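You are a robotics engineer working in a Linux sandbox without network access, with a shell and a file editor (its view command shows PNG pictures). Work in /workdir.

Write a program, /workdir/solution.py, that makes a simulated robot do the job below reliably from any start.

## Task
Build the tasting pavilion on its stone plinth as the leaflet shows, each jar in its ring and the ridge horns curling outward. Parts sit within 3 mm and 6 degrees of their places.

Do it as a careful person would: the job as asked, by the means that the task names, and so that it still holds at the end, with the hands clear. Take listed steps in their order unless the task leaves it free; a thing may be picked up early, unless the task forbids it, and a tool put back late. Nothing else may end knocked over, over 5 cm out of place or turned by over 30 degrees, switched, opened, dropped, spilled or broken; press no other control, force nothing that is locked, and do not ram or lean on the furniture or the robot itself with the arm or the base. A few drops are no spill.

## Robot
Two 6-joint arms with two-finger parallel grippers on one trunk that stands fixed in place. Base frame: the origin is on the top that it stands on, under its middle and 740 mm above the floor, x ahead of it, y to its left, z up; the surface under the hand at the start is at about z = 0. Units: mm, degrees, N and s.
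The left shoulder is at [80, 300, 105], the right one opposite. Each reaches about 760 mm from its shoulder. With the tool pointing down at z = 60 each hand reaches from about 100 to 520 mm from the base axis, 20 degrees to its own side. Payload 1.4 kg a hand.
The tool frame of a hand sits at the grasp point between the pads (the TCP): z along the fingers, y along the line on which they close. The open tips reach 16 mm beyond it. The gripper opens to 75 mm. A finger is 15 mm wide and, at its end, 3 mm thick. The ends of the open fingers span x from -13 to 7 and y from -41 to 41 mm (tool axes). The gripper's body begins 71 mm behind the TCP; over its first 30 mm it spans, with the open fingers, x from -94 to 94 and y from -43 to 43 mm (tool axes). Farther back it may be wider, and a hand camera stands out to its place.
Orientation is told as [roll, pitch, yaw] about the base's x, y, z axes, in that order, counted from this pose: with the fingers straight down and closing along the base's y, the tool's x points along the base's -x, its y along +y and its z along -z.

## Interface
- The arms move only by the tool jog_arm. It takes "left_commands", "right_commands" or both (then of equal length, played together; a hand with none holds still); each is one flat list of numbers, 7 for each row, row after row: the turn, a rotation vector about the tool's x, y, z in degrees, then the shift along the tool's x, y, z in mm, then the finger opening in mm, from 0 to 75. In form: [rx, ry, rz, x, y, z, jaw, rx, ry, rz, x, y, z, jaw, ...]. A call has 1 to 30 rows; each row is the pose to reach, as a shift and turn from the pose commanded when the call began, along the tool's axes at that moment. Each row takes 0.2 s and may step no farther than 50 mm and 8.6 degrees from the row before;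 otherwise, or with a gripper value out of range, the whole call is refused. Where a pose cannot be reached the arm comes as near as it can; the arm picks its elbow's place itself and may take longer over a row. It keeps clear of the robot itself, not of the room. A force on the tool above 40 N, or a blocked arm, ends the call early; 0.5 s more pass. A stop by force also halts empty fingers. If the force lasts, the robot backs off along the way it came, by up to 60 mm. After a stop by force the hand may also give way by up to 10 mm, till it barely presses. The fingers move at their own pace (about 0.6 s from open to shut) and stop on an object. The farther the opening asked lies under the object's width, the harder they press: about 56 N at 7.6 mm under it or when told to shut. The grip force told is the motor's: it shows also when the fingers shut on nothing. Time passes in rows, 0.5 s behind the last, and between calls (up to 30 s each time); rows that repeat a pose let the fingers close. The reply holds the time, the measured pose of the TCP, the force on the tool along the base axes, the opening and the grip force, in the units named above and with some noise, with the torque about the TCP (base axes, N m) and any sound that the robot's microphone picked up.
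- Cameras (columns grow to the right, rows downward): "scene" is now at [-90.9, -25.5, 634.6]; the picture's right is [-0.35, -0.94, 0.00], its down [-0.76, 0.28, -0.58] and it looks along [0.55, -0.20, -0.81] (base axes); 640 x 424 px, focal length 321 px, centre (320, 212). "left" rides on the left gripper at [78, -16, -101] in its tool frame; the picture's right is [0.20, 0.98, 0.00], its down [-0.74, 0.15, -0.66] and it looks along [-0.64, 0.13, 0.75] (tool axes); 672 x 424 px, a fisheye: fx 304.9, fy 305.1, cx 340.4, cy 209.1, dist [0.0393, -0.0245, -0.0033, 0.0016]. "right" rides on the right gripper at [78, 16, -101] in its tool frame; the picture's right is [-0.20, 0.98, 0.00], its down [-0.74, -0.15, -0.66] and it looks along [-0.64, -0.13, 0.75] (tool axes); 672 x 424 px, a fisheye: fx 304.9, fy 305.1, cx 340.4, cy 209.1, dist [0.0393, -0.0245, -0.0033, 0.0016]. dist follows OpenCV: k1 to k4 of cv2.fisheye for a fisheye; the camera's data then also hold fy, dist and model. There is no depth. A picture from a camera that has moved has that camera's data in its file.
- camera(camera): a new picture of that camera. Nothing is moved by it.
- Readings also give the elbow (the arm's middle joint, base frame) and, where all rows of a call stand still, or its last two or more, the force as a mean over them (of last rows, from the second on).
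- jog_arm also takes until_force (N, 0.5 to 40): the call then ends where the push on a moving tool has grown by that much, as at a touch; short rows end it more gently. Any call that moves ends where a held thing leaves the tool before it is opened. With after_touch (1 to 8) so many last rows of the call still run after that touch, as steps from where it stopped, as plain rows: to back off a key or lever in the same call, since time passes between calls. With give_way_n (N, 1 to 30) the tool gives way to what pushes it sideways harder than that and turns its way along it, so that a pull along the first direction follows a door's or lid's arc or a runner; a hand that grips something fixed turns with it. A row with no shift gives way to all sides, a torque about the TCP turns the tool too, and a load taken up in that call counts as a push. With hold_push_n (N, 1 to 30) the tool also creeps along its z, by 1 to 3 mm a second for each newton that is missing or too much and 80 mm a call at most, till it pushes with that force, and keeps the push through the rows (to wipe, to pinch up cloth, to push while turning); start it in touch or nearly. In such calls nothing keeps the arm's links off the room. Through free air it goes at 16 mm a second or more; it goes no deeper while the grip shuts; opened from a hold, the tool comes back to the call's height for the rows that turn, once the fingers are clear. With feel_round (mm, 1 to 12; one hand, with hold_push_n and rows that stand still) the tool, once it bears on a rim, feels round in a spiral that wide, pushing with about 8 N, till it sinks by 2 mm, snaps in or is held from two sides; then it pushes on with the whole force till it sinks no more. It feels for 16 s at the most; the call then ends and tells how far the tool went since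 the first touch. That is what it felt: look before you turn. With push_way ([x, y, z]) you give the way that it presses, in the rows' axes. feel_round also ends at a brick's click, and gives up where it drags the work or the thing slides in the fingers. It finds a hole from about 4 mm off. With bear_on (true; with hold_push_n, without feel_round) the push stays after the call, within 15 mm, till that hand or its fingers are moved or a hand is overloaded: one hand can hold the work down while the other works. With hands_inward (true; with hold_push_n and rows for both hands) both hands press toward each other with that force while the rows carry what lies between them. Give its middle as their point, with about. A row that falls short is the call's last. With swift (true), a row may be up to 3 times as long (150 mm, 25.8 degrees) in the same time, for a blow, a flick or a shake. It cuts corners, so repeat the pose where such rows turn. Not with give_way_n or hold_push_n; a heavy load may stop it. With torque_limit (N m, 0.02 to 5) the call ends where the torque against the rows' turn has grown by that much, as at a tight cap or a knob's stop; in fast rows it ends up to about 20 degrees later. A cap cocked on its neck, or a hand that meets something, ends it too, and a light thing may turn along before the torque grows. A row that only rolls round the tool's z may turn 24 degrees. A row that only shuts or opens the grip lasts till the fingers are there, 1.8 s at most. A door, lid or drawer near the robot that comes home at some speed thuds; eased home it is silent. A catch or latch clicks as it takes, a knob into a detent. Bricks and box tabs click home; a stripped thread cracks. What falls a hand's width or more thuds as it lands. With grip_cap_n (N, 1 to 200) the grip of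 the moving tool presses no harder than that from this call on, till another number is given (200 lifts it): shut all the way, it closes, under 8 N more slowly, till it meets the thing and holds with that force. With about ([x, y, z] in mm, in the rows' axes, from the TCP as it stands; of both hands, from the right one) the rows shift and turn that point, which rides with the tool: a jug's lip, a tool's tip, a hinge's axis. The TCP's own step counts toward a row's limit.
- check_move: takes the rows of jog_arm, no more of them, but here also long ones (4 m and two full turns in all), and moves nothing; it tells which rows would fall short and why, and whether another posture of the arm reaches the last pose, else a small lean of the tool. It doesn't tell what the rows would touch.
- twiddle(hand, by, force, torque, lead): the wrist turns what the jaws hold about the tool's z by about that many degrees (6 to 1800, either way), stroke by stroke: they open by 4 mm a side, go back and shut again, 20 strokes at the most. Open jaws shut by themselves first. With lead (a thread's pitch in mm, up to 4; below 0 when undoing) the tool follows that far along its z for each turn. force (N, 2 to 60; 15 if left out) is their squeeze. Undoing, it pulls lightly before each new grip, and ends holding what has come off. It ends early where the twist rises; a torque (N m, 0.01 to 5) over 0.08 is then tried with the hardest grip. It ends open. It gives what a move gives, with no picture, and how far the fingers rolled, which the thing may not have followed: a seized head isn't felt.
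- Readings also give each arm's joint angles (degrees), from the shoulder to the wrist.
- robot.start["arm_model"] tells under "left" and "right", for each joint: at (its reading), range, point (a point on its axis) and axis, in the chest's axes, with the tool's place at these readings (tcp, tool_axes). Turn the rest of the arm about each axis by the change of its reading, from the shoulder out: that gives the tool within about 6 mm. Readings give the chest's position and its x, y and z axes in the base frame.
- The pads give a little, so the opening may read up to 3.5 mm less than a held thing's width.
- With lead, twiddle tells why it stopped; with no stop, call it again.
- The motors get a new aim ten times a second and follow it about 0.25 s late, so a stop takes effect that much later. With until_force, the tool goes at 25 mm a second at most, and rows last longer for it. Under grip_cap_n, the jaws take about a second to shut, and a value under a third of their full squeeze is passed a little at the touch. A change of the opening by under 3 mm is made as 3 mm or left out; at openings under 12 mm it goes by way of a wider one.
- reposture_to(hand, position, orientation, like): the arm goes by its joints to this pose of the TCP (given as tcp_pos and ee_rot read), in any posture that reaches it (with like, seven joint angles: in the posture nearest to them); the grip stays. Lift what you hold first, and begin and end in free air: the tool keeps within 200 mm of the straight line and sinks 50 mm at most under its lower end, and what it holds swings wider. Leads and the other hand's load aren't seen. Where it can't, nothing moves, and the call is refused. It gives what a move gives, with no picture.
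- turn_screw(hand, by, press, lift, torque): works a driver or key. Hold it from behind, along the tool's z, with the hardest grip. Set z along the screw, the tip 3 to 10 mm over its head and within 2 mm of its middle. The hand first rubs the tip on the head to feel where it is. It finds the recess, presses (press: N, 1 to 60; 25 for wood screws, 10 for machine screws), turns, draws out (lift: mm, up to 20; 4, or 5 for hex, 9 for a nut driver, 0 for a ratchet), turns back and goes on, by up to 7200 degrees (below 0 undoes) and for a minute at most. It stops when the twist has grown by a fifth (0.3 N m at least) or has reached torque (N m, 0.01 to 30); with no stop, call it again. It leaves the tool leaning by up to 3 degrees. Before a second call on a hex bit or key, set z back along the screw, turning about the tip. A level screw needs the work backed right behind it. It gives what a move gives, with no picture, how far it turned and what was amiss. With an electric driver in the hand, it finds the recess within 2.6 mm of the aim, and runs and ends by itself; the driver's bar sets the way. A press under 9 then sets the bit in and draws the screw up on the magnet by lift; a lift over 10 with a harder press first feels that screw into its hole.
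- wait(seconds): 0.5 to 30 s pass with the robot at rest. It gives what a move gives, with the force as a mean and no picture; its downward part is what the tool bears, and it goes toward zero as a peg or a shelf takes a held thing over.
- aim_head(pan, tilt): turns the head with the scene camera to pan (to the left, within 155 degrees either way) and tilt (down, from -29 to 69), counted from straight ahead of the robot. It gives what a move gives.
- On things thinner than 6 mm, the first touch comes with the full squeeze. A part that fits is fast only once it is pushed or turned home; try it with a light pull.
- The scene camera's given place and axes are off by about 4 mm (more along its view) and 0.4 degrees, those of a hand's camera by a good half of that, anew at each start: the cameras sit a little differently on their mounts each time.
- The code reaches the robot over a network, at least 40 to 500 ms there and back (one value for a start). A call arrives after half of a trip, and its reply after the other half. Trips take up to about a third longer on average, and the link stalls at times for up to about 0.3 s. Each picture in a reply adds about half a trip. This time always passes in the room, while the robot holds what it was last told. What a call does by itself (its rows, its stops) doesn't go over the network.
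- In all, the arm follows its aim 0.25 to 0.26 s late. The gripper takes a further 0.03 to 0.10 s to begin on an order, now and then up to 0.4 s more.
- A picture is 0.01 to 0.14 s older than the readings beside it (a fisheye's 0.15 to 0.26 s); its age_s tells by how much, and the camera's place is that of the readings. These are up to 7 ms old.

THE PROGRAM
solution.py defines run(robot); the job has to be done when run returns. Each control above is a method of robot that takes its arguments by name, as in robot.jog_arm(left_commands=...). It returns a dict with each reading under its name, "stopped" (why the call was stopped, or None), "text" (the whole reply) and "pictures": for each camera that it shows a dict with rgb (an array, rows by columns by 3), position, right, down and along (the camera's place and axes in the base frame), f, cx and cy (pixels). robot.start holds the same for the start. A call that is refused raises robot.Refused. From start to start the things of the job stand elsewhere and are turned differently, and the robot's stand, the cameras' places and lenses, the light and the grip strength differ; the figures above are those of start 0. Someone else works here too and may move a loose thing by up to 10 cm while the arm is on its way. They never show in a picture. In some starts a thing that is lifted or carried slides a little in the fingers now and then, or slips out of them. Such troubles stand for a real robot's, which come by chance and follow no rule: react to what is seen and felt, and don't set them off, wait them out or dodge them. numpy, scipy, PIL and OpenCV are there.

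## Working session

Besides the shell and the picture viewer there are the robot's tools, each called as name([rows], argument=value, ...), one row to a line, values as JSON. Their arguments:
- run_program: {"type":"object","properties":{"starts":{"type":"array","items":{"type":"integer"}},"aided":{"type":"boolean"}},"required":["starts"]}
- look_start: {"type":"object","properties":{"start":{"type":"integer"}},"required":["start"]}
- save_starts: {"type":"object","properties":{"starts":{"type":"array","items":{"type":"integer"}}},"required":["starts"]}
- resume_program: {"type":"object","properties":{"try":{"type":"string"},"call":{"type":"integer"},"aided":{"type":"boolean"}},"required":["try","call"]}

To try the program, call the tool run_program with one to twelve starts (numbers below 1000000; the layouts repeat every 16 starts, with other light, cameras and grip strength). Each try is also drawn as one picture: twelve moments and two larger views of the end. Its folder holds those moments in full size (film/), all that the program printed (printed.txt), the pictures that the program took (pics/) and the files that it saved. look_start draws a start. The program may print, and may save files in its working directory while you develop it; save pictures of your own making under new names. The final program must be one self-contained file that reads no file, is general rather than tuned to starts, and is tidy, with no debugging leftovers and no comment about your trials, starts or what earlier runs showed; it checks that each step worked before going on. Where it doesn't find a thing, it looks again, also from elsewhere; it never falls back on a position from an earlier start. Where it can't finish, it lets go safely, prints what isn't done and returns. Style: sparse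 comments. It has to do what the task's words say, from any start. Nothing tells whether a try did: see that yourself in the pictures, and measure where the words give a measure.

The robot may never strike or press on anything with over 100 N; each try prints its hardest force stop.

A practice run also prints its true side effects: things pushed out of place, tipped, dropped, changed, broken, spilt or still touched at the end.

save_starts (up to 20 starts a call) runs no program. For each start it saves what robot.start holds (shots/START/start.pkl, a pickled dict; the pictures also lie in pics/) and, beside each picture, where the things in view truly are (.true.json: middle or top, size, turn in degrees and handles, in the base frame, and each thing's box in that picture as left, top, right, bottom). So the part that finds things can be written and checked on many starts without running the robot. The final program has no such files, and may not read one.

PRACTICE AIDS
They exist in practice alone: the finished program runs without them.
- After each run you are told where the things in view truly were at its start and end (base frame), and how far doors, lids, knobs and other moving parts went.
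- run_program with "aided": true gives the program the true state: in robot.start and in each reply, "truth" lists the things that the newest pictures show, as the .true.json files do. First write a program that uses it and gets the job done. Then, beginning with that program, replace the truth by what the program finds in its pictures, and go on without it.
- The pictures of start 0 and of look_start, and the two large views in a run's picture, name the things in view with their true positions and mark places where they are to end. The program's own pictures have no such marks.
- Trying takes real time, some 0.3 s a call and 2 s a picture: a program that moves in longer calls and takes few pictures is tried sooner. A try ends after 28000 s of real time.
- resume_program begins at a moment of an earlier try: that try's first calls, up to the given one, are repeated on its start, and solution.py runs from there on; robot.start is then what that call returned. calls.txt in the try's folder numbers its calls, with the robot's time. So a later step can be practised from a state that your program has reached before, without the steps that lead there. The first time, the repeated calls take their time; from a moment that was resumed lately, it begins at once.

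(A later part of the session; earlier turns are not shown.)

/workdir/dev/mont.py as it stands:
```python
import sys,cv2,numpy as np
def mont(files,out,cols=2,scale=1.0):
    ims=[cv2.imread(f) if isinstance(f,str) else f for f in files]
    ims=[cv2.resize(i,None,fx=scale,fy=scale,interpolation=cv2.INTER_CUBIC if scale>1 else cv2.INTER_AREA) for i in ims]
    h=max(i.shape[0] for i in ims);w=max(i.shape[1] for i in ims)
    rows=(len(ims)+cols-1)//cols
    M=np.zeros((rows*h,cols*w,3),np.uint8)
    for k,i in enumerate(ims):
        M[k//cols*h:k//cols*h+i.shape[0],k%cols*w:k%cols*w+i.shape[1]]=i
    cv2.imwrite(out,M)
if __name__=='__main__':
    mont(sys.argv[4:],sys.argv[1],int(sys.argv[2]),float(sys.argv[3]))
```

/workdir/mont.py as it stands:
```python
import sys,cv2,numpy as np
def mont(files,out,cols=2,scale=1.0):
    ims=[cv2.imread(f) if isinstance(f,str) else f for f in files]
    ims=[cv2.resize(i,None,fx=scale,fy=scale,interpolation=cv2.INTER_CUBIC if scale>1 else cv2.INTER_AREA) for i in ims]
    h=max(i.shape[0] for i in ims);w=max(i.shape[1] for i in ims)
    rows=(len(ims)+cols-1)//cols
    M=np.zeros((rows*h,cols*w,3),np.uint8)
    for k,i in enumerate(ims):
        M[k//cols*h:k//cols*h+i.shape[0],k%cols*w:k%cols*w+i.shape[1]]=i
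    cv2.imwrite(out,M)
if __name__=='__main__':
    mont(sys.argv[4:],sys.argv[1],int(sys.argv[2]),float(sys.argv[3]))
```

```bash
cd /workdir && cat src/h_build.py
```

```text
# ---------------------------------------------------------------- the job

STEPS = ('red jar', 'green jar', 'post', 'long beam', 'short beam', 'wide roof', 'steep roof', 'horn', 'sign')


def misfit(kind, pose, wanted):
    """Distance and angle between two poses of a part, whichever way round it fits."""
    count = 360 if 'jar' in kind else FOLDS.get(kind, 2)
    middle = shift(*SHAPES[kind].middle)
    off = amount(inv(wanted @ turn(Z, np.arange(count) * 360 / count) @ middle) @ pose @ middle)
    best = off[norm(off[:, 3:], axis=1).argmin()]
    return np.array([norm(best[:3]), norm(best[3:])])


class Builder:
    def __init__(self, robot):
        self.world = World(robot)
        self.hands = Hands(self.world)
        self.plan = self.hands.plan
        self.placed = {}

    def survey(self):
        world, hands, pictures = self.world, self.hands, self.world.robot.start['pictures']
        views = [world.picture(world.head, pictures['scene'])]
        for arm in world.arms:
            world.fit_fingers(world.picture(arm, pictures[arm.name]))
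            hands.sync(arm)
            hands.follow(arm, [arm.q, np.r_[arm.q[0], PARKS[arm.name][1:]]])
        views.append(world.picture(world.head))
        for arm in world.arms:
            hands.follow(arm, [arm.q, PARKS[arm.name]])
        views.append(world.picture(world.head))
        for body in world.bodies:
            if body.local is None:
                world.find(body, views)
        world.map_table(views)

    def calibrate(self, arm, targets):
        """Looks at the targets from the postures whose errors are least known."""
        world = self.world
        for k, target in enumerate(targets):
            margin = 50. if k < 2 else 30.
            point = carry(target.pose(), target.shape.middle[None])[0]
            q, eyes = self.plan.vantages(arm, point, (300, 340) if k < 1 else (200, 250, 300), tilts=range(0, 70, 12))
            ok = self.plan.clearance(arm, q, 75., within=margin + 1) > margin
            q = q[ok & (abs(q[:, 4] - 90) < 50)]
            if len(q):
                q = RANDOM.permutation(q)[:40]
                doubt = [arm.doubt(angles, target) for angles in q]
                self.hands.go(arm, q[np.argmax(doubt) if k else np.argmin(abs(q[:, 4:] - (90, 0)).sum(1))], margin)
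                view = world.look(arm, [target])
                if k < 3:
                    world.fit_fingers(view)
        self.hands.park(arm)

    # ------------------------------------------------------------ finding things again

    def glances(self, near):
        """Ever more thorough sets of views of a place."""
        world, hands = self.world, self.hands
        views = [world.look(world.head)]
        yield views
        for arm in world.arms:
            hands.park(arm)
        views = views + [world.look(world.head)]
        yield views
        for arm in sorted(world.arms, key=lambda arm: abs(near[1] - 300 * arm.side)):
            q, eyes = self.plan.vantages(arm, near * (1, 1, 0), (300, 380), tilts=range(0, 50, 12))
            q = q[(self.plan.clearance(arm, q, arm.jaw, within=41.) > 40) & (abs(q[:, 4] - 90) < 50)]
            for angles in RANDOM.permutation(q)[:2] if not arm.held else ():
                hands.go(arm, angles, 30.)
                views = views + [world.look(arm)]
                yield views
            hands.park(arm)

    def search(self, body, near, within, thorough=True):
        saved = body.parent, body.local
        for views in itertools.islice(self.glances(near), None if thorough else 1):
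            match = views[-1].matches.get(body)
            if match and match.used and match.size > 15 and views[-1].fisheye:
                return True
            if self.world.find(body, views, near, within):
                return True
            body.parent, body.local = saved
        return False

    def review(self):
        """Looks over the table for things that have been moved."""
        world = self.world
        for body, match in world.look(world.head).matches.items():
            if body.parent is None and match.size > 20 and not match.used:
                self.search(body, place_of(body.pose()), 130., thorough=False)

    def regain(self, body, near):
        if not self.search(body, near, 160.) and not self.search(body, near, 900.):
            raise Lost(f'the {body.kind} was not found')

    # ------------------------------------------------------------ one part

    def watch(self, body, hold):
        """Checks that the part lies where the hand is going."""
        match = self.world.look(hold.arm, [body]).matches[body]
        if match.size > 15 and not match.used:
            raise Missing(f'the {body.kind} is not where it was')
        if (misfit(body.kind, body.pose(), hold.seat.pose()) > 8).any():
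            raise Trouble(f'the {body.kind} has moved')
        hold.seat = body.seat()
        return match.used

    def take(self, body, hold):
        hands, arm, grip = self.hands, hold.arm, hold.grip
        hands.park(self.world.other(arm))
        hands.grip(arm, grip.opening)
        for short in 90., 0.:
            hands.reach(arm, hold.clear(), short)
            seen = self.watch(body, hold)
        try:
            hands.glide(arm, hold.clear(.4), step=4.)
            if not (self.watch(body, hold) or seen):
                raise Missing(f'the {body.kind} does not show')
            for _ in range(3):
                hands.glide(arm, hold.tool(), step=3.)
                off = amount(inv(hold.tool()) @ arm.pose())
                if norm(off[:3]) < 1.3:
                    break
                hands.glide(arm, hold.clear(.3), step=4.)
            else:
                hands.glide(arm, hold.tool(), step=3.)
            local = inv(arm.pose()) @ body.pose()
            hands.grip(arm, 0)
            if not self.holding(arm, grip):
                raise Trouble(f'the fingers missed the {body.kind}')
        except Trouble:
            hands.grip(arm, grip.opening)
            hands.glide(arm, hold.clear())
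            raise
        nominal = inv(hold.fold @ grip.pose)
        slide = amount(inv(PADS) @ local @ inv(nominal) @ PADS) * (1, 0, 1, 0, 1, 0)
        body.put(arm, PADS @ motion(slide) @ inv(PADS) @ nominal, IN_HAND, PADS)
        arm.held, body.grip = body, Grip(inv(body.local), grip.width, grip.opening)
        self.placed.pop(body, None)
        hands.glide(arm, *hold.tool(np.linspace(0, hold.seat.depth + HOVER + RUN_UP, 4)[1:]), step=4.)
        self.world.look(arm, [body])
        body.grip.pose = inv(body.local)

    @staticmethod
    def holding(arm, grip):
        return max(grip.width - 4.5, 1.5) < arm.jaw < grip.width + 3.5

    def inspect(self, body, hold, source):
        """Looks at the part in the hand and at its seat, and tells whether the part showed."""
        seen = self.world.look(source, [body, hold.seat.parent]).matches[body].used
        slid = amount(inv(PADS) @ body.local @ body.grip.pose @ PADS)
        body.grip.pose = inv(body.local)
        if norm(slid[:3]) > 3 or norm(slid[3:]) > 4:
            raise Trouble(f'the {body.kind} slid in the fingers')
        return seen

    @staticmethod
    def offset(body, hold, height):
        """How far the part's foot is beside its way into the seat, and how high it is."""
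        foot = body.shape.corners[body.shape.corners[:, 2] < 3]
        off = carry(inv(hold.seat.way(hold.lean, height)) @ body.pose(), foot) - carry(hold.fold, foot)
        up = hold.seat.pose()[2, :3]
        return norm(off - np.outer(off @ up, up), axis=1).max(), height + (off @ up).mean()

    def doubt(self, body, seat):
        """The largest sideways uncertainty of the part's foot over its seat."""
        A = (adjoint(inv(body.pose())) @ (body.jacobian() - seat.parent.jacobian()))[:2]
        return np.sqrt(np.linalg.eigvalsh(A @ self.world.filter.P @ A.T)[-1])

    def peer(self, body, hold):
        """Lets the other hand's camera look across the line of sight of this one's."""
        world, arm = self.world, self.world.other(hold.arm)
        point = place_of(body.pose())
        q, eyes = self.plan.vantages(arm, point, (170, 220, 280, 340))
        sight, own = unit(point - place_of(eyes)), unit(point - place_of(hold.arm.eye()))
        merit = abs(sight @ own) + norm(point - place_of(eyes), axis=1) / 400 + abs(sight[:, 2] + .3) / 2
        blockers, load = world.shapes(body), carry(body.pose(), body.shape.cloud)
        for i in np.argsort(merit)[:120]:
            centres, radii = (np.concatenate(part) for part in zip(*arm.spheres(q[i])))
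            if self.plan.clearance(arm, q[i], arm.jaw, within=26.)[0] < 25 or (cdist(load, centres) - radii).min() < 25:
                continue
            if not any(shape.hides(carry(inv(T), place_of(eyes[i:i + 1]))[0], carry(inv(T), point[None]), 12)
                       for shape, T in blockers):
                self.hands.go(arm, q[i])
                try:
                    return self.inspect(body, hold, arm)
                finally:
                    self.hands.park(arm)

    def give(self, body, hold, wary):
        world, hands, arm, seat = self.world, self.hands, hold.arm, hold.seat
        top, entered = seat.depth + HOVER, max(seat.depth - 7, 0)
        for short in 60., 0.:
            hands.reach(arm, hold.tool(top + RUN_UP), short)
            seen = self.inspect(body, hold, arm)
        try:
            hands.glide(arm, hold.tool(top), step=3.)
            if seat.parent:
                seen = self.inspect(body, hold, world.head) | self.inspect(body, hold, arm) | seen
                if wary or not seen or self.doubt(body, seat) > .55:
                    self.peer(body, hold)
            for _ in range(5):
                if self.offset(body, hold, top)[0] < (.5 if seat.parent else 2):
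                    break
                hands.glide(arm, hold.tool(top + RUN_UP), hold.tool(top), step=3.)
            hands.glide(arm, *hold.tool(np.linspace(top, entered, 3)[1:]), step=2.5)
            if self.offset(body, hold, entered)[1] > .55 * seat.depth + .45 * entered:
                raise Jammed(f'the {body.kind} did not go in')
            hands.glide(arm, *hold.tool(np.linspace(entered, -.8, 3)[1:]), step=2.5)
            for _ in range(2):
                if self.offset(body, hold, 0)[1] > .4:
                    hands.glide(arm, hold.tool(-1.5), step=2.5)
            if seat.parent:
                self.inspect(body, hold, arm)
                if self.offset(body, hold, 0)[1] > 2.2:
                    raise Jammed(f'the {body.kind} did not go home')
        except Trouble:
            if self.holding(arm, body.grip):
                hands.glide(arm, *hold.tool([max(self.offset(body, hold, 0)[1], top), top + RUN_UP]))
            raise
        self.release(body, hold)

    def release(self, body, hold):
        hands, arm, seat = self.hands, hold.arm, hold.seat
        hands.grip(arm, hold.grip.opening)
        arm.held = body.grip = None
        body.put(seat.parent, seat.local @ hold.fold, IN_SEAT if seat.parent else ON_TABLE)
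        body.depth = seat.depth
        if isinstance(seat, Slot):
            hands.glide(arm, hold.last(), step=2.)
        hands.glide(arm, hold.clear(.3), hold.clear(), step=4.)
        for source in arm, self.world.head:
            match = self.world.look(source, [body]).matches[body]
            if match.used and match.size > 12:
                return
        raise Missing(f'the {body.kind} does not show where it was put')

    def sits(self, body, seat):
        return body.known() and not body.grip and (misfit(body.kind, body.pose(), seat.pose()) < (2.6, 5.5)).all()

    def choose(self, kind, goals, avoid):
        """The part of this kind that is easiest to bring, with its route."""
        options = []
        for body in sorted(self.world.all(kind), key=lambda body: body.grip is None):
            if body not in self.placed and body.known():
                try:
                    holds = self.plan.route(body, goals, avoid)
                except Trouble:
                    if body.grip:
                        return body, self.plan.route(body, self.plan.stops(body))
                    continue
                if body.grip or body.parent and body.parent is goals[0].parent:
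                    return body, holds
                options.append((sum(hold.cost + LEG for hold in holds), len(options), body, holds))
        if not options:
            raise Lost(f'no way to bring the {kind}')
        return min(options)[2:]

    def fill(self, kind, goal):
        """Brings a part to its place, starting afresh from what is seen after each trouble."""
        world, avoid, wary = self.world, [], False
        for _ in range(14):
            body = take = None
            try:
                if not any(arm.held for arm in world.arms):
                    self.review()
                body, (take, give, *_) = self.choose(kind, [goal], avoid)
                if take:
                    self.take(body, take)
                    continue
                self.give(body, give, wary)
                if self.sits(body, goal):
                    self.placed[body] = goal
                    return
            except Lost:
                raise
            except Trouble as trouble:
                print(f'{trouble}; trying again')
                wary |= isinstance(trouble, Jammed)
                if body and body.grip and not self.holding(body.parent, body.grip):
                    arm, near = body.parent, place_of(body.pose())
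                    arm.held = body.grip = body.parent = body.local = None
                    self.regain(body, near)
                elif isinstance(trouble, Missing):
                    self.regain(body, place_of(body.pose()))
        raise Lost(f'the {kind} would not go into its place')

    def prepare(self):
        world = self.world
        self.survey()
        missing = [body for body in world.bodies if not body.known() and body is not world.leaflet]
        for body in missing:
            if not body.known():
                self.regain(body, np.array([350., -150, 0]))
        right, left = world.arms
        self.calibrate(right, [world.plinth] * 4 + [world.rack, world.all('wide roof')[0], world.plinth])
        self.calibrate(left, [world.rack, world.plinth] * 3)

    def build(self):
        for kind in STEPS:
            for goal in goals(self.world, kind):
                self.fill(kind, goal)
        for arm in self.world.arms:
            self.hands.park(arm)
```

run_program(starts=[0])

```text
start 0: the program ran to its end; ended at 111 s after 40 calls; force stops 0; side effects: none; picture: runs/011_start0/film.png
truly, at the start (base frame, mm): teak post middle [294.0, 128.0, 79.0], turned -90.0 degrees; teak post middle [295.0, 68.0, 79.0], turned -90.0 degrees; teak post middle [295.0, 8.0, 79.0], turned -90.0 degrees; teak post middle [295.0, -52.0, 79.0], turned -90.0 degrees; jam tasting jar middle [503.0, -306.0, 32.0], turned 1.0 degrees; choco tasting jar middle [581.0, -364.0, 32.0], turned -53.0 degrees; long beam middle [403.0, 8.0, 6.0], turned -90.0 degrees; long beam middle [149.0, 156.0, 6.0], turned 92.0 degrees; short beam middle [479.0, 34.0, 6.0], turned 86.0 degrees; short beam middle [400.0, -119.0, 6.0], turned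 5.0 degrees; wide roof middle [297.0, -621.0, 31.0], turned 168.0 degrees; steep roof middle [562.0, -542.0, 37.0], turned 64.0 degrees; ridge horn middle [245.0, -13.0, 27.0], turned -90.0 degrees; ridge horn middle [245.0, -68.0, 27.0], turned -90.0 degrees; tasting sign middle [242.0, 98.0, 35.0], turned -90.0 degrees; stone plinth middle [307.0, -300.0, 21.0], turned -90.0 degrees
truly, at the end (base frame, mm): teak post middle [294.0, 128.0, 79.0], turned -90.0 degrees; teak post middle [295.0, 68.0, 79.0], turned -90.0 degrees; teak post middle [295.0, 8.0, 79.0], turned -90.0 degrees; teak post middle [295.0, -52.0, 79.0], turned -90.0 degrees; jam tasting jar middle [503.0, -306.0, 32.0], turned 1.0 degrees; choco tasting jar middle [581.0, -364.0, 32.0], turned -53.0 degrees; long beam middle [403.0, 8.0, 6.0], turned -90.0 degrees; long beam middle [149.0, 156.0, 6.0], turned 92.0 degrees; short beam middle [479.0, 34.0, 6.0], turned 86.0 degrees; short beam middle [400.0, -119.0, 6.0], turned 5.0 degrees; wide roof middle [297.0, -621.0, 31.0], turned 168.0 degrees; steep roof middle [562.0, -542.0, 37.0], turned 64.0 degrees; ridge horn middle [245.0, -13.0, 27.0], turned -90.0 degrees; ridge horn middle [245.0, -68.0, 27.0], turned -90.0 degrees; tasting sign middle [242.0, 98.0, 35.0], turned -90.0 degrees
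  find wide roof False
    look 5 n9 scene 
  find wide roof False
    look 6 n10 scene 
  find wide roof False
    look 7 n13 right 
  find wide roof False
    look 8 n15 right 
  find wide roof False
    look 9 n20 left 
  find wide roof False
    look 10 n22 left 
  find wide roof False
    look 11 n25 scene 
  find wide roof False
    look 12 n26 scene 
  find wide roof False
    look 13 n29 right 
  find wide roof False
    look 14 n31 right 
  find wide roof False
    look 15 n36 left 
  find wide roof False
    look 16 n38 left 
  find wide roof False
Traceback (most recent call last):
  File "solution.py", line 1808, in run
    B.prepare()
    ~~~~~~~~~^^
  File "solution.py", line 1721, in prepare
    self.regain(body, np.array([350., -150, 0]))
    ~~~~~~~~~~~^^^^^^^^^^^^^^^^^^^^^^^^^^^^^^^^^
  File "solution.py", line 1521, in regain
    raise Lost(f'the {body.kind} was not found')
<run_path>.Lost: the wide roof was not found
```

```bash
cd /workdir && cat src/g_act.py src/f_plan.py
```

```text
# ---------------------------------------------------------------- moving

PARKS = {'right': np.array([-110., 5, 50, 75, 90, 0]), 'left': np.array([95., -15, 70, 75, 90, 0])}


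def goals(world, kind, body=None):
    plinth = world.plinth
    top = SLAB + SHOULDER
    if kind in ('red jar', 'green jar'):
        return [Seat(plinth, shift(HALL, 27 if kind == 'red jar' else -27, SLAB), 7)]
    if kind == 'post':
        return [Seat(plinth, shift(x, y, SLAB), 22) for x, y in SOCKETS]
    if kind == 'long beam':
        return [Seat(plinth, shift(HALL + x, 0, top), 24.5, (0, 2, 4, 6)) for x in (48, -48)]
    if kind == 'short beam':
        return [Seat(plinth, shift(HALL, y, top + 12) @ turn(Z, 90), 12.5) for y in (-70, 70)]
    if kind == 'wide roof':
        return [Seat(plinth, shift(HALL, 0, top + 24 - EAVE), EAVE + 1)]
    if kind == 'steep roof':
        return [Seat(world.all('wide roof')[0], shift(z=POCKET), 13)]
    if kind == 'horn':
        return [Seat(world.all('steep roof')[0], turn(Z, a) @ shift(0, -24, RIDGE), 11, (0, 3, 6)) for a in (0, 180)]
    return [Slot(plinth, shift(-82.4, 0, SLAB), 5, (21, 23))]


class Hands:
    def __init__(self, world):
        self.world, self.robot, self.plan = world, world.robot, Planner(world)

    def sync(self, arm):
        """Ties the robot's own command to the present pose, from which the rows are counted."""
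        arm.aim, T = arm.q, arm.chain(arm.q)[5]
        angles = Rotation.from_matrix((T @ DOWN)[:3, :3]).as_euler('xyz', degrees=True)
        self.world.read(self.robot.reposture_to(hand=arm.name, position=place_of(T).tolist(),
                                                orientation=angles.tolist()))

    @staticmethod
    def commands(arm, start, rows):
        steps = amount(inv(arm.chain(start)[5]) @ arm.chain(rows)[5])
        rows = np.c_[steps[:, 3:], steps[:, :3], np.full(len(rows), arm.opening)]
        return {arm.name + '_commands': rows.ravel().tolist()}

    def jog(self, arm, rows, **options):
        """Afterwards the rows are counted from where the arm has got to, which takes up its sag."""
        for k in range(0, len(rows), 24):
            part = np.array(rows[k:k + 24])
            reply = self.robot.jog_arm(**self.commands(arm, arm.aim, part), **options)
            self.world.read(reply)
            arm.aim = part[-1]
            if reply['stopped'] or abs(arm.aim - arm.q).max() > 6:
                arm.aim = arm.q
                raise Trouble(str(reply['stopped'] or 'the arm fell short'))
        arm.aim = arm.q

    def follow(self, arm, path, step=32.):
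        """Runs through joint angles, slower where things are near and with a halt at each corner."""
        rows, load = [], arm.held and (arm.held.shape, arm.held.local)
        for a, b in zip([arm.aim] + path[1:], path[1:]):
            q = np.vstack([a, between(a, b, .5)])
            T = arm.chain(q)[5]
            moves = amount(inv(T[:-1]) @ T[1:])
            gaps = np.repeat(self.plan.clearance(arm, q[::4], arm.jaw, load=load, within=30.), 4)[:len(moves)]
            pace = np.maximum(norm(moves[:, :3], axis=1), norm(moves[:, 3:], axis=1) * 4.5)
            time = np.r_[0, np.cumsum(pace / np.clip(gaps * 1.1, 7, step) + 1e-6)]
            count = int(np.ceil(time[-1]))
            shares = np.interp(np.arange(1, count + 1) * time[-1] / count, time, np.linspace(0, 1, len(q)))
            rows += list(a + (b - a) * shares[:, None]) + [b]
        self.jog(arm, rows)

    def go(self, arm, q, margin=MARGIN, short=0.):
        """Travels to the joint angles, or till the tool is `short` of its goal."""
        path = self.plan.path(arm, q, max(arm.jaw, arm.opening), margin)
        goal = place_of(arm.pose(q))
        while short and len(path) > 1:
            steps = between(path[-2], path.pop(), 1.)
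            far = steps[norm(place_of(arm.pose(steps)) - goal, axis=1) > short]
            if len(far):
                path.append(far[-1])
                break
        self.follow(arm, path)

    def reach(self, arm, T, short=0.):
        q, room = arm.solve(T)
        if room < -.5:
            raise Trouble('out of reach')
        self.go(arm, q, short=short)

    def park(self, arm):
        q = PARKS[arm.name]
        if abs(arm.q - q).max() > 3:
            self.go(arm, q)

    def glide(self, arm, *goals, step=5., **options):
        """Moves the tool along straight lines."""
        poses = [arm.pose(arm.aim)]
        for goal in goals:
            move = amount(inv(poses[-1]) @ goal)
            count = max(1, int(np.ceil(max(norm(move[:3]), 3 * norm(move[3:])) / step)))
            poses += list(poses[-1] @ motion(np.outer(np.arange(1, count + 1) / count, move)))
        q, room = arm.solve(np.array(poses[1:] + poses[-1:]))
        if room.min() < -.5:
            raise Trouble('out of reach')
        self.jog(arm, q, **options)

    def grip(self, arm, opening):
        if opening != arm.opening:
            arm.opening = float(opening)
            self.jog(arm, [arm.aim] * 4)


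# ---------------------------------------------------------------- planning

MARGIN = 16.
HOVER, RUN_UP = 4., 9.
CRUISE = 88.
LEG = 3.


def between(a, b, step):
    count = max(1, int(np.ceil(abs(b - a).max() / step)))
    return a + (b - a) * np.arange(1, count + 1)[:, None] / count


class Hold:
    """One way for an arm to have a part at a seat. `exit` is the shift that takes the open hand clear."""

    def __init__(self, arm, grip, fold, seat, lean, cost):
        self.arm, self.grip, self.fold = arm, grip, fold
        self.seat, self.lean, self.cost = seat, lean, cost
        self.exit = None

    def tool(self, heights=0.):
        return self.seat.way(self.lean, heights) @ self.fold @ self.grip.pose

    def last(self):
        return self.seat.last(self.lean, self.fold @ self.grip.pose, self.grip.opening)

    def clear(self, share=1.):
        return self.last() @ shift(*self.exit * share)


class Planner:
    def __init__(self, world):
        self.world = world

    def clearance(self, arm, q, opening, without=(), load=None, within=MARGIN + 8, fingers=True):
        """Least distance from everything at each row of joint angles; load is (shape, pose in the tool)."""
        world, q = self.world, np.atleast_2d(q)
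        column, upper, *groups = arm.spheres(q, opening)
        if not fingers:
            groups[-1] = groups[-1][0][:, -len(arm.hand):], groups[-1][1][-len(arm.hand):]
        if load:
            groups.append((carry(arm.pose(q) @ load[1], load[0].cloud), np.zeros(len(load[0].cloud))))
        centres = np.concatenate([c for c, _ in groups + [upper]], 1)
        radii = np.concatenate([r for _, r in groups + [upper]])
        out = np.minimum(centres[..., 2], world.wall() - centres[..., 0]) - radii
        gaps = world.gap(centres.reshape(-1, 3), np.tile(radii + within, len(q)), (*without, arm.held))
        out = np.minimum(out, gaps.reshape(out.shape) - radii).min(1)
        few = np.flatnonzero((radii > 14) | (np.arange(len(radii)) % 5 == 0))
        centres, radii = centres[:, few], radii[few]
        others = [(MAST[:, :3], MAST[:, 3])] + world.other(arm).spheres()
        points, sizes = (np.concatenate(part) for part in zip(*others))
        some = (sizes > 14) | (np.arange(len(sizes)) % 12 == 0)
        apart = cdist(centres.reshape(-1, 3), points[some]) - sizes[some]
        out = np.minimum(out, (apart.min(1).reshape(len(q), -1) - radii).min(1) - 6)
        hand = slice(np.searchsorted(few, len(groups[0][1])), np.searchsorted(few, sum(len(r) for _, r in groups)))
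        for points, sizes in column, upper:
            apart = norm(centres[:, hand, None] - points[:, None], axis=3) - sizes - radii[hand, None]
            out = np.minimum(out, apart.min((1, 2)))
        return np.minimum(out, within)

    def path(self, arm, goal, opening, margin=MARGIN):
        """Joint angles that lead to the goal; the margin shrinks near ends that lie close to something."""
        body = arm.held
        load = body and (body.shape, body.local)
        ends = np.array([arm.q, goal])
        tips, tight = place_of(arm.pose(ends)), self.clearance(arm, ends, opening, load=load)
        upright = np.cos(np.radians(TIPPING.get(body.kind, 180))) if body else -1
        if body:
            upright = min(upright, (arm.pose(ends) @ body.local)[:, 2, 2].min() - .05)

        def lowest(T):
            return np.minimum(T[:, 2, 3], carry(T @ body.local, body.shape.corners)[..., 2].min(1) if body else np.inf)

        floors = lowest(arm.pose(ends)) - 14

        def free(q):
            for part in (q[::4], q) if len(q) > 8 else (q,):
                T = arm.pose(part)
                away = cdist(place_of(T), tips)
                need = np.minimum((np.minimum(tight - .5, tight * .7) + .15 * away).min(1), margin)
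                if body and (T @ body.local)[:, 2, 2].min() < upright:
                    return False
                ramps = floors + .6 * cdist(T[:, :2, 3], tips[:, :2])
                if (lowest(T) < np.minimum(ramps.min(1), CRUISE)).any():
                    return False
                if (self.clearance(arm, part, opening, load=load, within=margin + 1) < need).any():
                    return False
            return True

        def joined(a, b):
            return free(between(a, b, 1.3))

        if joined(*ends):
            return list(ends)
        trees = [[[end]] for end in ends]
        for tree in trees:
            T = arm.pose(tree[0][0])
            for back, up, tilt in (0, 40, 0), (0, 110, 15), (45, 15, 0), (30, 70, 20):
                wrist = place_of(T @ shift(-44, 0, -166)) - (60, 300 * arm.side, 0)
                raised = motion([0, 0, up, *(tilt * unit(np.array([wrist[1], -wrist[0], 0])))])
                q, room = arm.solve(shift(*place_of(T)) @ raised @ shift(*-place_of(T)) @ T @ shift(z=-back))
                if room > 1 and joined(tree[0][0], q):
                    tree.append(tree[0] + [q])
        for a, b in itertools.product(*trees):
            if joined(a[-1], b[-1]):
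                return self.shorten(a + b[::-1], joined)
        for attempt in range(500):
            q = ends[0] + (ends[1] - ends[0]) * RANDOM.random() + RANDOM.normal((0, -12, -6, 0, 0, 0), 20)
            q = q.clip(*(arm.limits + (6, -6)).T).clip((-999, -45, 35, -99, 35, -999), (999, 99, 999, 99, 145, 999))
            if not free(q[None]):
                continue
            links = []
            for tree in trees:
                for branch in sorted(tree, key=lambda b: norm(b[-1] - q))[:2]:
                    if joined(branch[-1], q):
                        tree.append(branch + [q])
                        links.append(tree[-1])
                        break
            if len(links) == 2:
                return self.shorten(links[0] + links[1][-2::-1], joined)
        raise Trouble('no free path')

    @staticmethod
    def shorten(path, joined):
        out, i = [path[0]], 0
        while i < len(path) - 1:
            i = next(j for j in range(len(path) - 1, i, -1) if j == i + 1 or joined(path[i], path[j]))
            out.append(path[i])
        return out

    @staticmethod
    def holds(body, seats, hands):
        """For each seat and each (arm, grip) in `hands`, the holds that the joints can reach, cheapest first."""
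        count = FOLDS.get(body.kind, 2)
        folds = turn(Z, np.arange(count) * 360 / count)
        ways = [(k, lean) for k, seat in enumerate(seats) for lean in seat.leans]
        poses = np.array([seats[k].way(lean, [0, seats[k].depth + HOVER + RUN_UP]) for k, lean in ways])
        out = {}
        for j, (arm, grip) in enumerate(hands):
            q, room = arm.angles(poses[:, None] @ folds[:, None] @ grip.pose, arm.error[arm.JOINTS])
            room = room.min(-1)
            awkward = (abs(q[..., 0, 4] - 90) + abs(q[..., 0, 5]) / 3) / 60
            for i, f in zip(*np.nonzero(room > (.3 if grip is body.grip else 1.5))):
                k, lean = ways[i]
                cost = grip.cost + 12 / max(room[i, f], 1) + (lean - seats[k].leans[0]) / 3 + awkward[i, f]
                out.setdefault((k, j), []).append(Hold(arm, grip, folds[f], seats[k], lean, cost))
        return {key: sorted(holds, key=lambda hold: hold.cost) for key, holds in out.items()}

    def check(self, body, hold):
        """Adds to the cost where the hand has little room at the seat or on its way out."""
        saved = body.parent, body.local
        body.parent, body.local = None, hold.seat.pose()
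        hold.exit = np.zeros(3)
        hold.cost += self.tightness(body, hold)
        body.parent, body.local = saved

    def tightness(self, body, hold):
        arm, opening, last = hold.arm, hold.grip.opening, hold.last()
        q, room = arm.solve(np.array([last, *hold.tool(np.linspace(0, hold.seat.depth + HOVER + RUN_UP, 4))]))
        least = -.5 if hold.grip is body.grip else 1
        if room.min() < least or self.clearance(arm, q, opening, [body], within=3.).min() < least:
            return np.inf
        slack = self.clearance(arm, q[:2], opening, [body], within=12., fingers=False).min()
        up, back, lengths, best = last[2, :3], -np.eye(3)[2], np.arange(6, 55, 6), 0
        for way in unit(np.array([back, up + back, up, up * up[2] + back, (-1, 0, -1), (-1, 0, -.3)])):
            q, room = arm.solve(last @ shift(*np.outer(way, lengths)))
            gaps = self.clearance(arm, q, opening, within=MARGIN)
            usable = np.cumprod((room > least) & (gaps > least)) * (np.minimum(gaps, 8) + lengths / 20) * (lengths > 15)
            if usable.max() > best + .3:
                best, hold.exit = usable.max(), way * lengths[usable.argmax()]
            if best > 10:
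                break
        return 8 / max(slack, .5) + max(0, 9 - best) / 2 if best > 5 else np.inf

    def route(self, body, goals, avoid=()):
        """The cheapest holds (take, give, take, give, ...) that lead to a goal, straight or by way of stops.

        Of a part that is in a hand already, the first take is None.
        """
        hands = [(arm, grip) for arm in self.world.arms for grip in GRIPS[body.kind]]
        if isinstance(body.parent, Arm):
            hands.append((body.parent, body.grip))
        best = None
        for detour in False, True:
            seats = [body.seat()] + goals + (self.stops(body) if detour else [])
            holds = {(k, j): options for (k, j), options in self.holds(body, seats, hands).items()
                     if k or not (hands[j] in avoid or isinstance(body.parent, Arm))}
            ends = np.array([0 if seat in goals else np.inf for seat in seats])
            best = self.cheapest(body, holds, ends, len(hands), best)
            if best and best[0] < 20:
                break
        if best is None:
            raise Trouble(f'no way to move the {body.kind}')
        return best[1]

    def cheapest(self, body, holds, ends, hands, best):
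        """Checks the holds of the cheapest chain from the first seat to an end, until one chain stands."""
        cost, held = np.full((len(ends), hands), np.inf), isinstance(body.parent, Arm)
        for key, options in holds.items():
            cost[key] = options[0].cost
        for _ in range(1500):
            togo = [ends]
            for _ in range(3):
                onward = (cost + togo[-1][:, None]).min(0)
                togo.append(np.minimum(togo[-1], (cost + onward).min(1) + LEG))
            total = onward[-1] + LEG if held else togo[-1][0]
            if total >= (best[0] if best else np.inf):
                break
            keys, seat = [], 0
            for ahead in togo[-2::-1]:
                if ends[seat]:
                    onward = (cost + ahead[:, None]).min(0)
                    hand = hands - 1 if held and not keys else (cost[seat] + onward).argmin()
                    keys += [(seat, hand), ((cost[:, hand] + ahead).argmin(), hand)]
                    seat = keys[-1][0]
            fresh = [key for key in keys[-1:] + keys if key in holds and holds[key][0].exit is None]
            if not fresh:
                return total, [holds[key][0] if key in holds else None for key in keys]
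            options = holds[fresh[0]]
            options[0].cost -= 1
            self.check(body, options[0])
            options.sort(key=lambda hold: hold.cost)
            cost[fresh[0]] = options[0].cost
        return best

    def stops(self, body, away=0.):
        """Places where a part can wait for another grip, at least `away` from the plinth's middle."""
        world = self.world
        if body.kind in RACKED and body.kind != 'horn':
            places, depth = RACKED[body.kind]
            taken = [place_of(b.local) for b in world.bodies if b.parent is world.rack and b is not body]
            return [Seat(world.rack, T, depth) for T in places if all(norm(place_of(T) - p) > 10 for p in taken)]
        yaws = range(0, 360 // FOLDS.get(body.kind, 2), 15)
        poses = np.array([shift(x, y) @ turn(Z, yaw)
                          for x in range(140, 600, 40) for y in range(-600, 240, 40) for yaw in yaws])
        outline = carry(poses, body.shape.cloud[body.shape.cloud[:, 2] < 25][::3])
        gaps = world.gap(outline.reshape(-1, 3), 22., [body]).reshape(len(poses), -1).min(1)
        bases = cdist(outline.reshape(-1, 3), [(60, y, 0) for y in (-380, -300, -220, 220, 300)] + [(0, 0, 0)])
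        ok = (gaps > 20) & (bases.reshape(len(poses), -1).min(1) > 75) & world.on_table(outline).all(1)
        ok &= norm(place_of(poses) - place_of(world.plinth.pose()), axis=1) > away
        return [Seat(None, T, 12) for T in RANDOM.permutation(poses[ok])[:500]]

    def vantages(self, arm, point, distances, headings=range(-180, 180, 15), tilts=range(0, 100, 12)):
        """Joint angles, with the eye's pose, from which the hand's camera sees a point clear of the fingers."""
        sight = unit(MOUNTS[arm.name][:3, :3] @ (0, -.2, 1))
        T = np.array([shift(*point) @ pointing(h, t) @ shift(*-(place_of(MOUNTS[arm.name]) + d * sight))
                      for d in distances for h in headings for t in tilts])
        q, room = arm.solve(T)
        return q[room > 7], (T @ MOUNTS[arm.name])[room > 7]
```

```bash
cd /workdir && cat src/e_world.py && cat dev/core.py && cat runs/011_start0/printed.txt | head -20 && ls runs/011_start0
```

```text
# ---------------------------------------------------------------- what is where

ON_TABLE = np.array([1, 1, .05, .03, .03, 1])
IN_SEAT = np.array([.6, .6, .2, .6, .6, 2.5])
IN_HAND = np.array([.7, .35, .7, .7, 1.2, .7])
PERIODS = {'plinth': (0, 360), 'rack': (0, 360), 'leaflet': (-45, 45), 'red jar': (0, 1), 'green jar': (0, 1),
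           'long beam': (0, 180), 'short beam': (0, 180), 'wide roof': (0, 180), 'steep roof': (0, 180)}


class World:
    def __init__(self, robot):
        self.robot, self.filter = robot, Filter()
        self.arms = [Arm(name, self.filter) for name in ('right', 'left')]
        self.head = Head(self.filter)
        kinds = ['plinth', 'rack', 'leaflet', 'wide roof', 'steep roof', 'red jar', 'green jar', 'sign']
        kinds += ['long beam', 'short beam', 'horn'] * 2 + ['post'] * 4
        self.bodies = [Body(kind, self.filter) for kind in kinds]
        self.plinth, self.rack, self.leaflet = self.bodies[:3]
        for kind, (seats, _) in RACKED.items():
            for body, seat in zip(self.all(kind), seats):
                body.put(self.rack, seat, IN_SEAT)
        self.table = np.ones(GRID.shape[:2], bool)
        self.read(robot.start)

    def all(self, kind):
        return [body for body in self.bodies if body.kind == kind]

    def other(self, arm):
        return self.arms[arm is self.arms[0]]

    def read(self, reply):
        self.reply = reply
        for arm in self.arms:
            T = shift(*reply[arm.name + '_tcp_pos'])
            T[:3, :3] = Rotation.from_euler('xyz', reply[arm.name + '_ee_rot'], degrees=True).as_matrix()
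            arm.moved(arm.angles(T @ DOWN)[0])
            arm.jaw = reply[arm.name + '_grip_width']

    def shapes(self, *without):
        return [(body.shape, body.pose()) for body in self.bodies if body.known() and body not in without]

    def wall(self):
        """Nothing is known of the room behind the farthest thing, so the arms stay short of it."""
        return max([600.] + [carry(T, shape.corners)[:, 0].max() + (0 if shape is self.leaflet.shape else 80)
                             for shape, T in self.shapes(*(arm.held for arm in self.arms))])

    def on_table(self, points):
        cells = ((points[..., :2] - GRID[0, 0]) / CELL).astype(int).clip(0, np.array(GRID.shape[:2]) - 1)
        return self.table[cells[..., 0], cells[..., 1]]

    def map_table(self, views):
        """The table is what looks like it all around the robot, and whatever that encloses."""
        bare = cv2.erode(np.uint8(Evidence(views, self.shapes()).plane('table', 0) > .3), np.ones((5, 5)))
        _, labels, stats, _ = cv2.connectedComponentsWithStats(bare)
        cells = np.argwhere(labels == 1 + stats[1:, cv2.CC_STAT_AREA].argmax())
        self.table = cv2.fillConvexPoly(bare * 0, cv2.convexHull(cells[:, ::-1].astype(np.int32)), 1) > 0

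    def gap(self, points, within, without=()):
        """Distance of each point from the nearest thing."""
        out = np.array(np.broadcast_to(within, len(points)), float)
        for shape, T in self.shapes(*without):
            near = np.flatnonzero(abs(points - carry(T, shape.middle[None])).max(1) < shape.radius + out)
            if len(near):
                out[near] = shape.distance(carry(inv(T), points[near]), out[near])
        return out

    def picture(self, source, picture=None):
        picture = picture or self.robot.camera(camera=source.name)['pictures'][source.name]
        T = shift(*picture['position'])
        T[:3, :3] = Rotation.from_matrix(np.transpose([picture[k] for k in ('right', 'down', 'along')])).as_matrix()
        if source is not self.head:
            source.moved(source.angles(T @ inv(MOUNTS[source.name]))[0])
        else:
            if norm(amount(inv(source.given) @ T)[3:]) > 2:
                self.filter.forget(source.slot, np.diag(source.DOUBT ** 2), .9)
            source.given = T
        return View(picture, source, self.arms)

    def belief(self, view, T, jacobian, shape):
        """How a shape's pose in the view hangs on the filter's errors, and its covariance."""
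        A = adjoint(inv(T)) @ (jacobian - view.source.jacobian(view.source.eye))
        noise = spread(np.repeat([.12, .05 + 6 / shape.radius], 3), shift(*shape.middle))
        return A, A @ self.filter.P @ A.T + noise

    def match(self, view, body, extra=0.):
        A, S = self.belief(view, body.pose(), body.jacobian(), body.shape)
        return Match(view, body.shape, body.pose(), S + extra, view.blockers + self.shapes(body)).fit(), A

    def learn(self, view, match, A):
        self.filter.update(A, match.S, match.move, match.information)
        view.locate()

    def measure(self, view, body):
        """Fits the body; where it isn't as believed, tries it as nudged."""
        match, A = self.match(view, body)
        if match.size > 12 and body is not self.plinth and not (match.good() and match.surprise() < 4):
            again, _ = self.match(view, body, body.nudge())
            if again.good() and again.support > match.support - .02 and again.surprise() < 4:
                self.filter.P[body.slot, body.slot] += body.nudge()
                match = again
        if match.good() and match.surprise() < 6:
            self.learn(view, match, A)
            match.used = True
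        return match

    def look(self, source, first=(), picture=None):
        view = self.picture(source, picture)
        known = [body for body in self.bodies if body.known() and body is not self.leaflet]
        known.sort(key=lambda body: (body not in first, body is not self.plinth, -body.shape.radius))
        view.matches = {body: self.measure(view, body) for body in known if body in first or not view.fisheye
                        or norm(place_of(body.pose()) - place_of(view.pose)) < 520}
        return view

    def fit_fingers(self, view):
        arm = view.source
        for side, shape in FINGERS.items():
            T = arm.pose() @ shift(y=side * arm.jaw / 2)
            A, S = self.belief(view, T, arm.jacobian(), shape)
            match = Match(view, shape, T, S, [(PALM, arm.pose() @ shift(z=4))]).fit()
            if match.support > .55 and match.surprise() < 5:
                self.learn(view, match, A)

    def find(self, body, views, near=None, within=160.):
        """Looks for a thing that lies on the table, and takes the best fit if it is a good one."""
        body.parent = body.local = None
        evidence = Evidence(views, self.shapes())
        reach = np.min([norm(GRID - (60, y), axis=2) for y in (-300, 300)], 0)
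        allowed = (reach < 820) & (reach > 70) & (GRID[..., 0] > 20) & (norm(GRID, axis=2) > 70)
        if near is not None:
            allowed &= norm(GRID - near[:2], axis=2) < within
        pieces = [(body.shape, SAME)] + [(b.shape, b.local) for b in self.bodies if b.parent is body]
        found = []
        for rest, period in rests(body.kind):
            marks = leaflet_pattern() if body is self.leaflet else pattern([(s, rest @ T) for s, T in pieces])
            found += [(score, T @ rest) for score, T in evidence.candidates(marks, period, allowed)]
        if body is self.leaflet:
            if found[0][0] > .45:
                body.put(None, found[0][1], ON_TABLE)
            return body.known()
        best = 0, None
        for score, T in sorted(found, key=lambda c: -c[0])[:5]:
            if score > .2 and self.gap(carry(T, body.shape.cloud), 5., [body]).min() > -4:
                body.put(None, T, ON_TABLE * [5, 5, 1, 1, 1, 4])
                matches = [self.match(view, body)[0] for view in views]
                merit = score + max((m.support + m.colour for m in matches if m.good()), default=-9)
                if merit > best[0]:
                    best = merit, T
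                body.local = None
        if best[1] is None:
            return False
        body.put(None, best[1], ON_TABLE * [5, 5, 1, 1, 1, 4])
        for view in views:
            self.measure(view, body)
        return True


def rests(kind):
    return [(SAME, PERIODS[kind])]


import glob,pickle,json,time,sys
src=''.join(open(f).read() for f in sorted(glob.glob('/workdir/src/[a-z]_*.py')))
open('/workdir/dev/built.py','w').write(src)
from built import *
from mont import mont
np.set_printoptions(precision=2,suppress=True,linewidth=190)
def campose(p):
    T=shift(*p['position']);T[:3,:3]=Rotation.from_matrix(np.array([p['right'],p['down'],p['along']]).T).as_matrix();return T
def readpose(r,h):
    T=shift(*r[h+'_tcp_pos']);T[:3,:3]=Rotation.from_euler('xyz',r[h+'_ee_rot'],degrees=True).as_matrix();return T@DOWN
NAMES={'teak post':'post','jam tasting jar':'red jar','choco tasting jar':'green jar','ridge horn':'horn','tasting sign':'sign','stone plinth':'plinth','parts holder':'rack'}
def truth(s):
    d={}
    for f in glob.glob(f'/workdir/shots/{s}/pics/*.true.json'):
        for t in json.load(open(f))['things']:d[(NAMES.get(t['name'],t['name']),tuple(t['centre']))]=t
    o=[(k,shift(*c[:2],t['foot_top_z'][0])@turn(Z,t['yaw']+90)@shift(y=6*(k=='horn'))) for (k,c),t in sorted(d.items())]
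    P=[T for k,T in o if k=='post'];T=P[0].copy();T[:3,3]=np.mean([place_of(p) for p in P],0)
    return o+[('rack',T@shift(-25,0,-10))]
def overlay(view,items,scale=2,box=None,balls=False):
    im=cv2.resize(np.ascontiguousarray(view.rgb[...,::-1]).astype(np.uint8),None,fx=scale,fy=scale,interpolation=cv2.INTER_CUBIC)
    for k,(sh,T) in enumerate(items):
        i=view.visible(sh,T,view.blockers+items[:k]+items[k+1:])[0]
        for p in view.project(carry(T,sh.edge[i])):
            x,y=np.round((p+.5)*scale-.5).astype(int);im[y:y+1+(scale>3),x:x+1+(scale>3)]=[(0,255,0),(255,0,255),(255,255,0),(0,255,255)][k%4]
    if balls:
        for c,r in zip(*view.balls):
            u=view.project(c[None])[0];d=norm(c-place_of(view.pose))
            if view.shows(u):cv2.circle(im,tuple(int(v) for v in u*scale),int(r/d*view.focal[0]*scale),(0,0,255),1)
    if view.fisheye:im=im[::-1,::-1]
    if box:im=im[box[1]*scale:box[3]*scale,box[0]*scale:box[2]*scale]
    return np.ascontiguousarray(im)
class R_:pass
def restore(e,which='pre',W=None):
    if W is None:
        r=R_();r.start=pickle.load(open('/workdir/shots/0/start.pkl','rb'));W=World(r)
    s=e.get(which,e['pre'])
    for a,q,j,er in zip(W.arms,s['q'],s['jaw'],s['err']):a.q,a.jaw,a.error=q,j,er.copy()
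    W.head.given,W.head.error=s['head']
    for b,(k,T,p,l) in zip(W.bodies,s['bodies']):b.parent,b.local=None,T
    src={'scene':W.head,'right':W.arms[0],'left':W.arms[1]}[e['cam']]
    return W,View(e['pic'],src,W.arms)
def show(L,idx,out='../v/a.png',which='post',scale=1.4,cols=2,box=None):
    o=[]
    for i in idx:
        W,v=restore(L[i],which);im=overlay(v,W.shapes(),scale if not box else int(scale),box);cv2.putText(im,str(i),(5,20),0,.7,(0,255,255),2);o.append(im)
    mont(o,out,cols)
def load(run,s='*'):
    L=pickle.load(open(glob.glob(f'/workdir/runs/{run:03d}_start{s}/log.pkl')[0],'rb'))
    for e in L:
        if 'jpg' in e['pic']:e['pic']['rgb']=cv2.imdecode(e['pic']['jpg'],1)
    return L
  find wide roof False
    look 5 n9 scene 
  find wide roof False
    look 6 n10 scene 
  find wide roof False
    look 7 n13 right 
  find wide roof False
    look 8 n15 right 
  find wide roof False
    look 9 n20 left 
  find wide roof False
    look 10 n22 left 
  find wide roof False
    look 11 n25 scene 
  find wide roof False
    look 12 n26 scene 
  find wide roof False
    look 13 n29 right 
  find wide roof False
    look 14 n31 right 
calls.txt
film
film.png
log.pkl
pics
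printed.txt
solution.py
```

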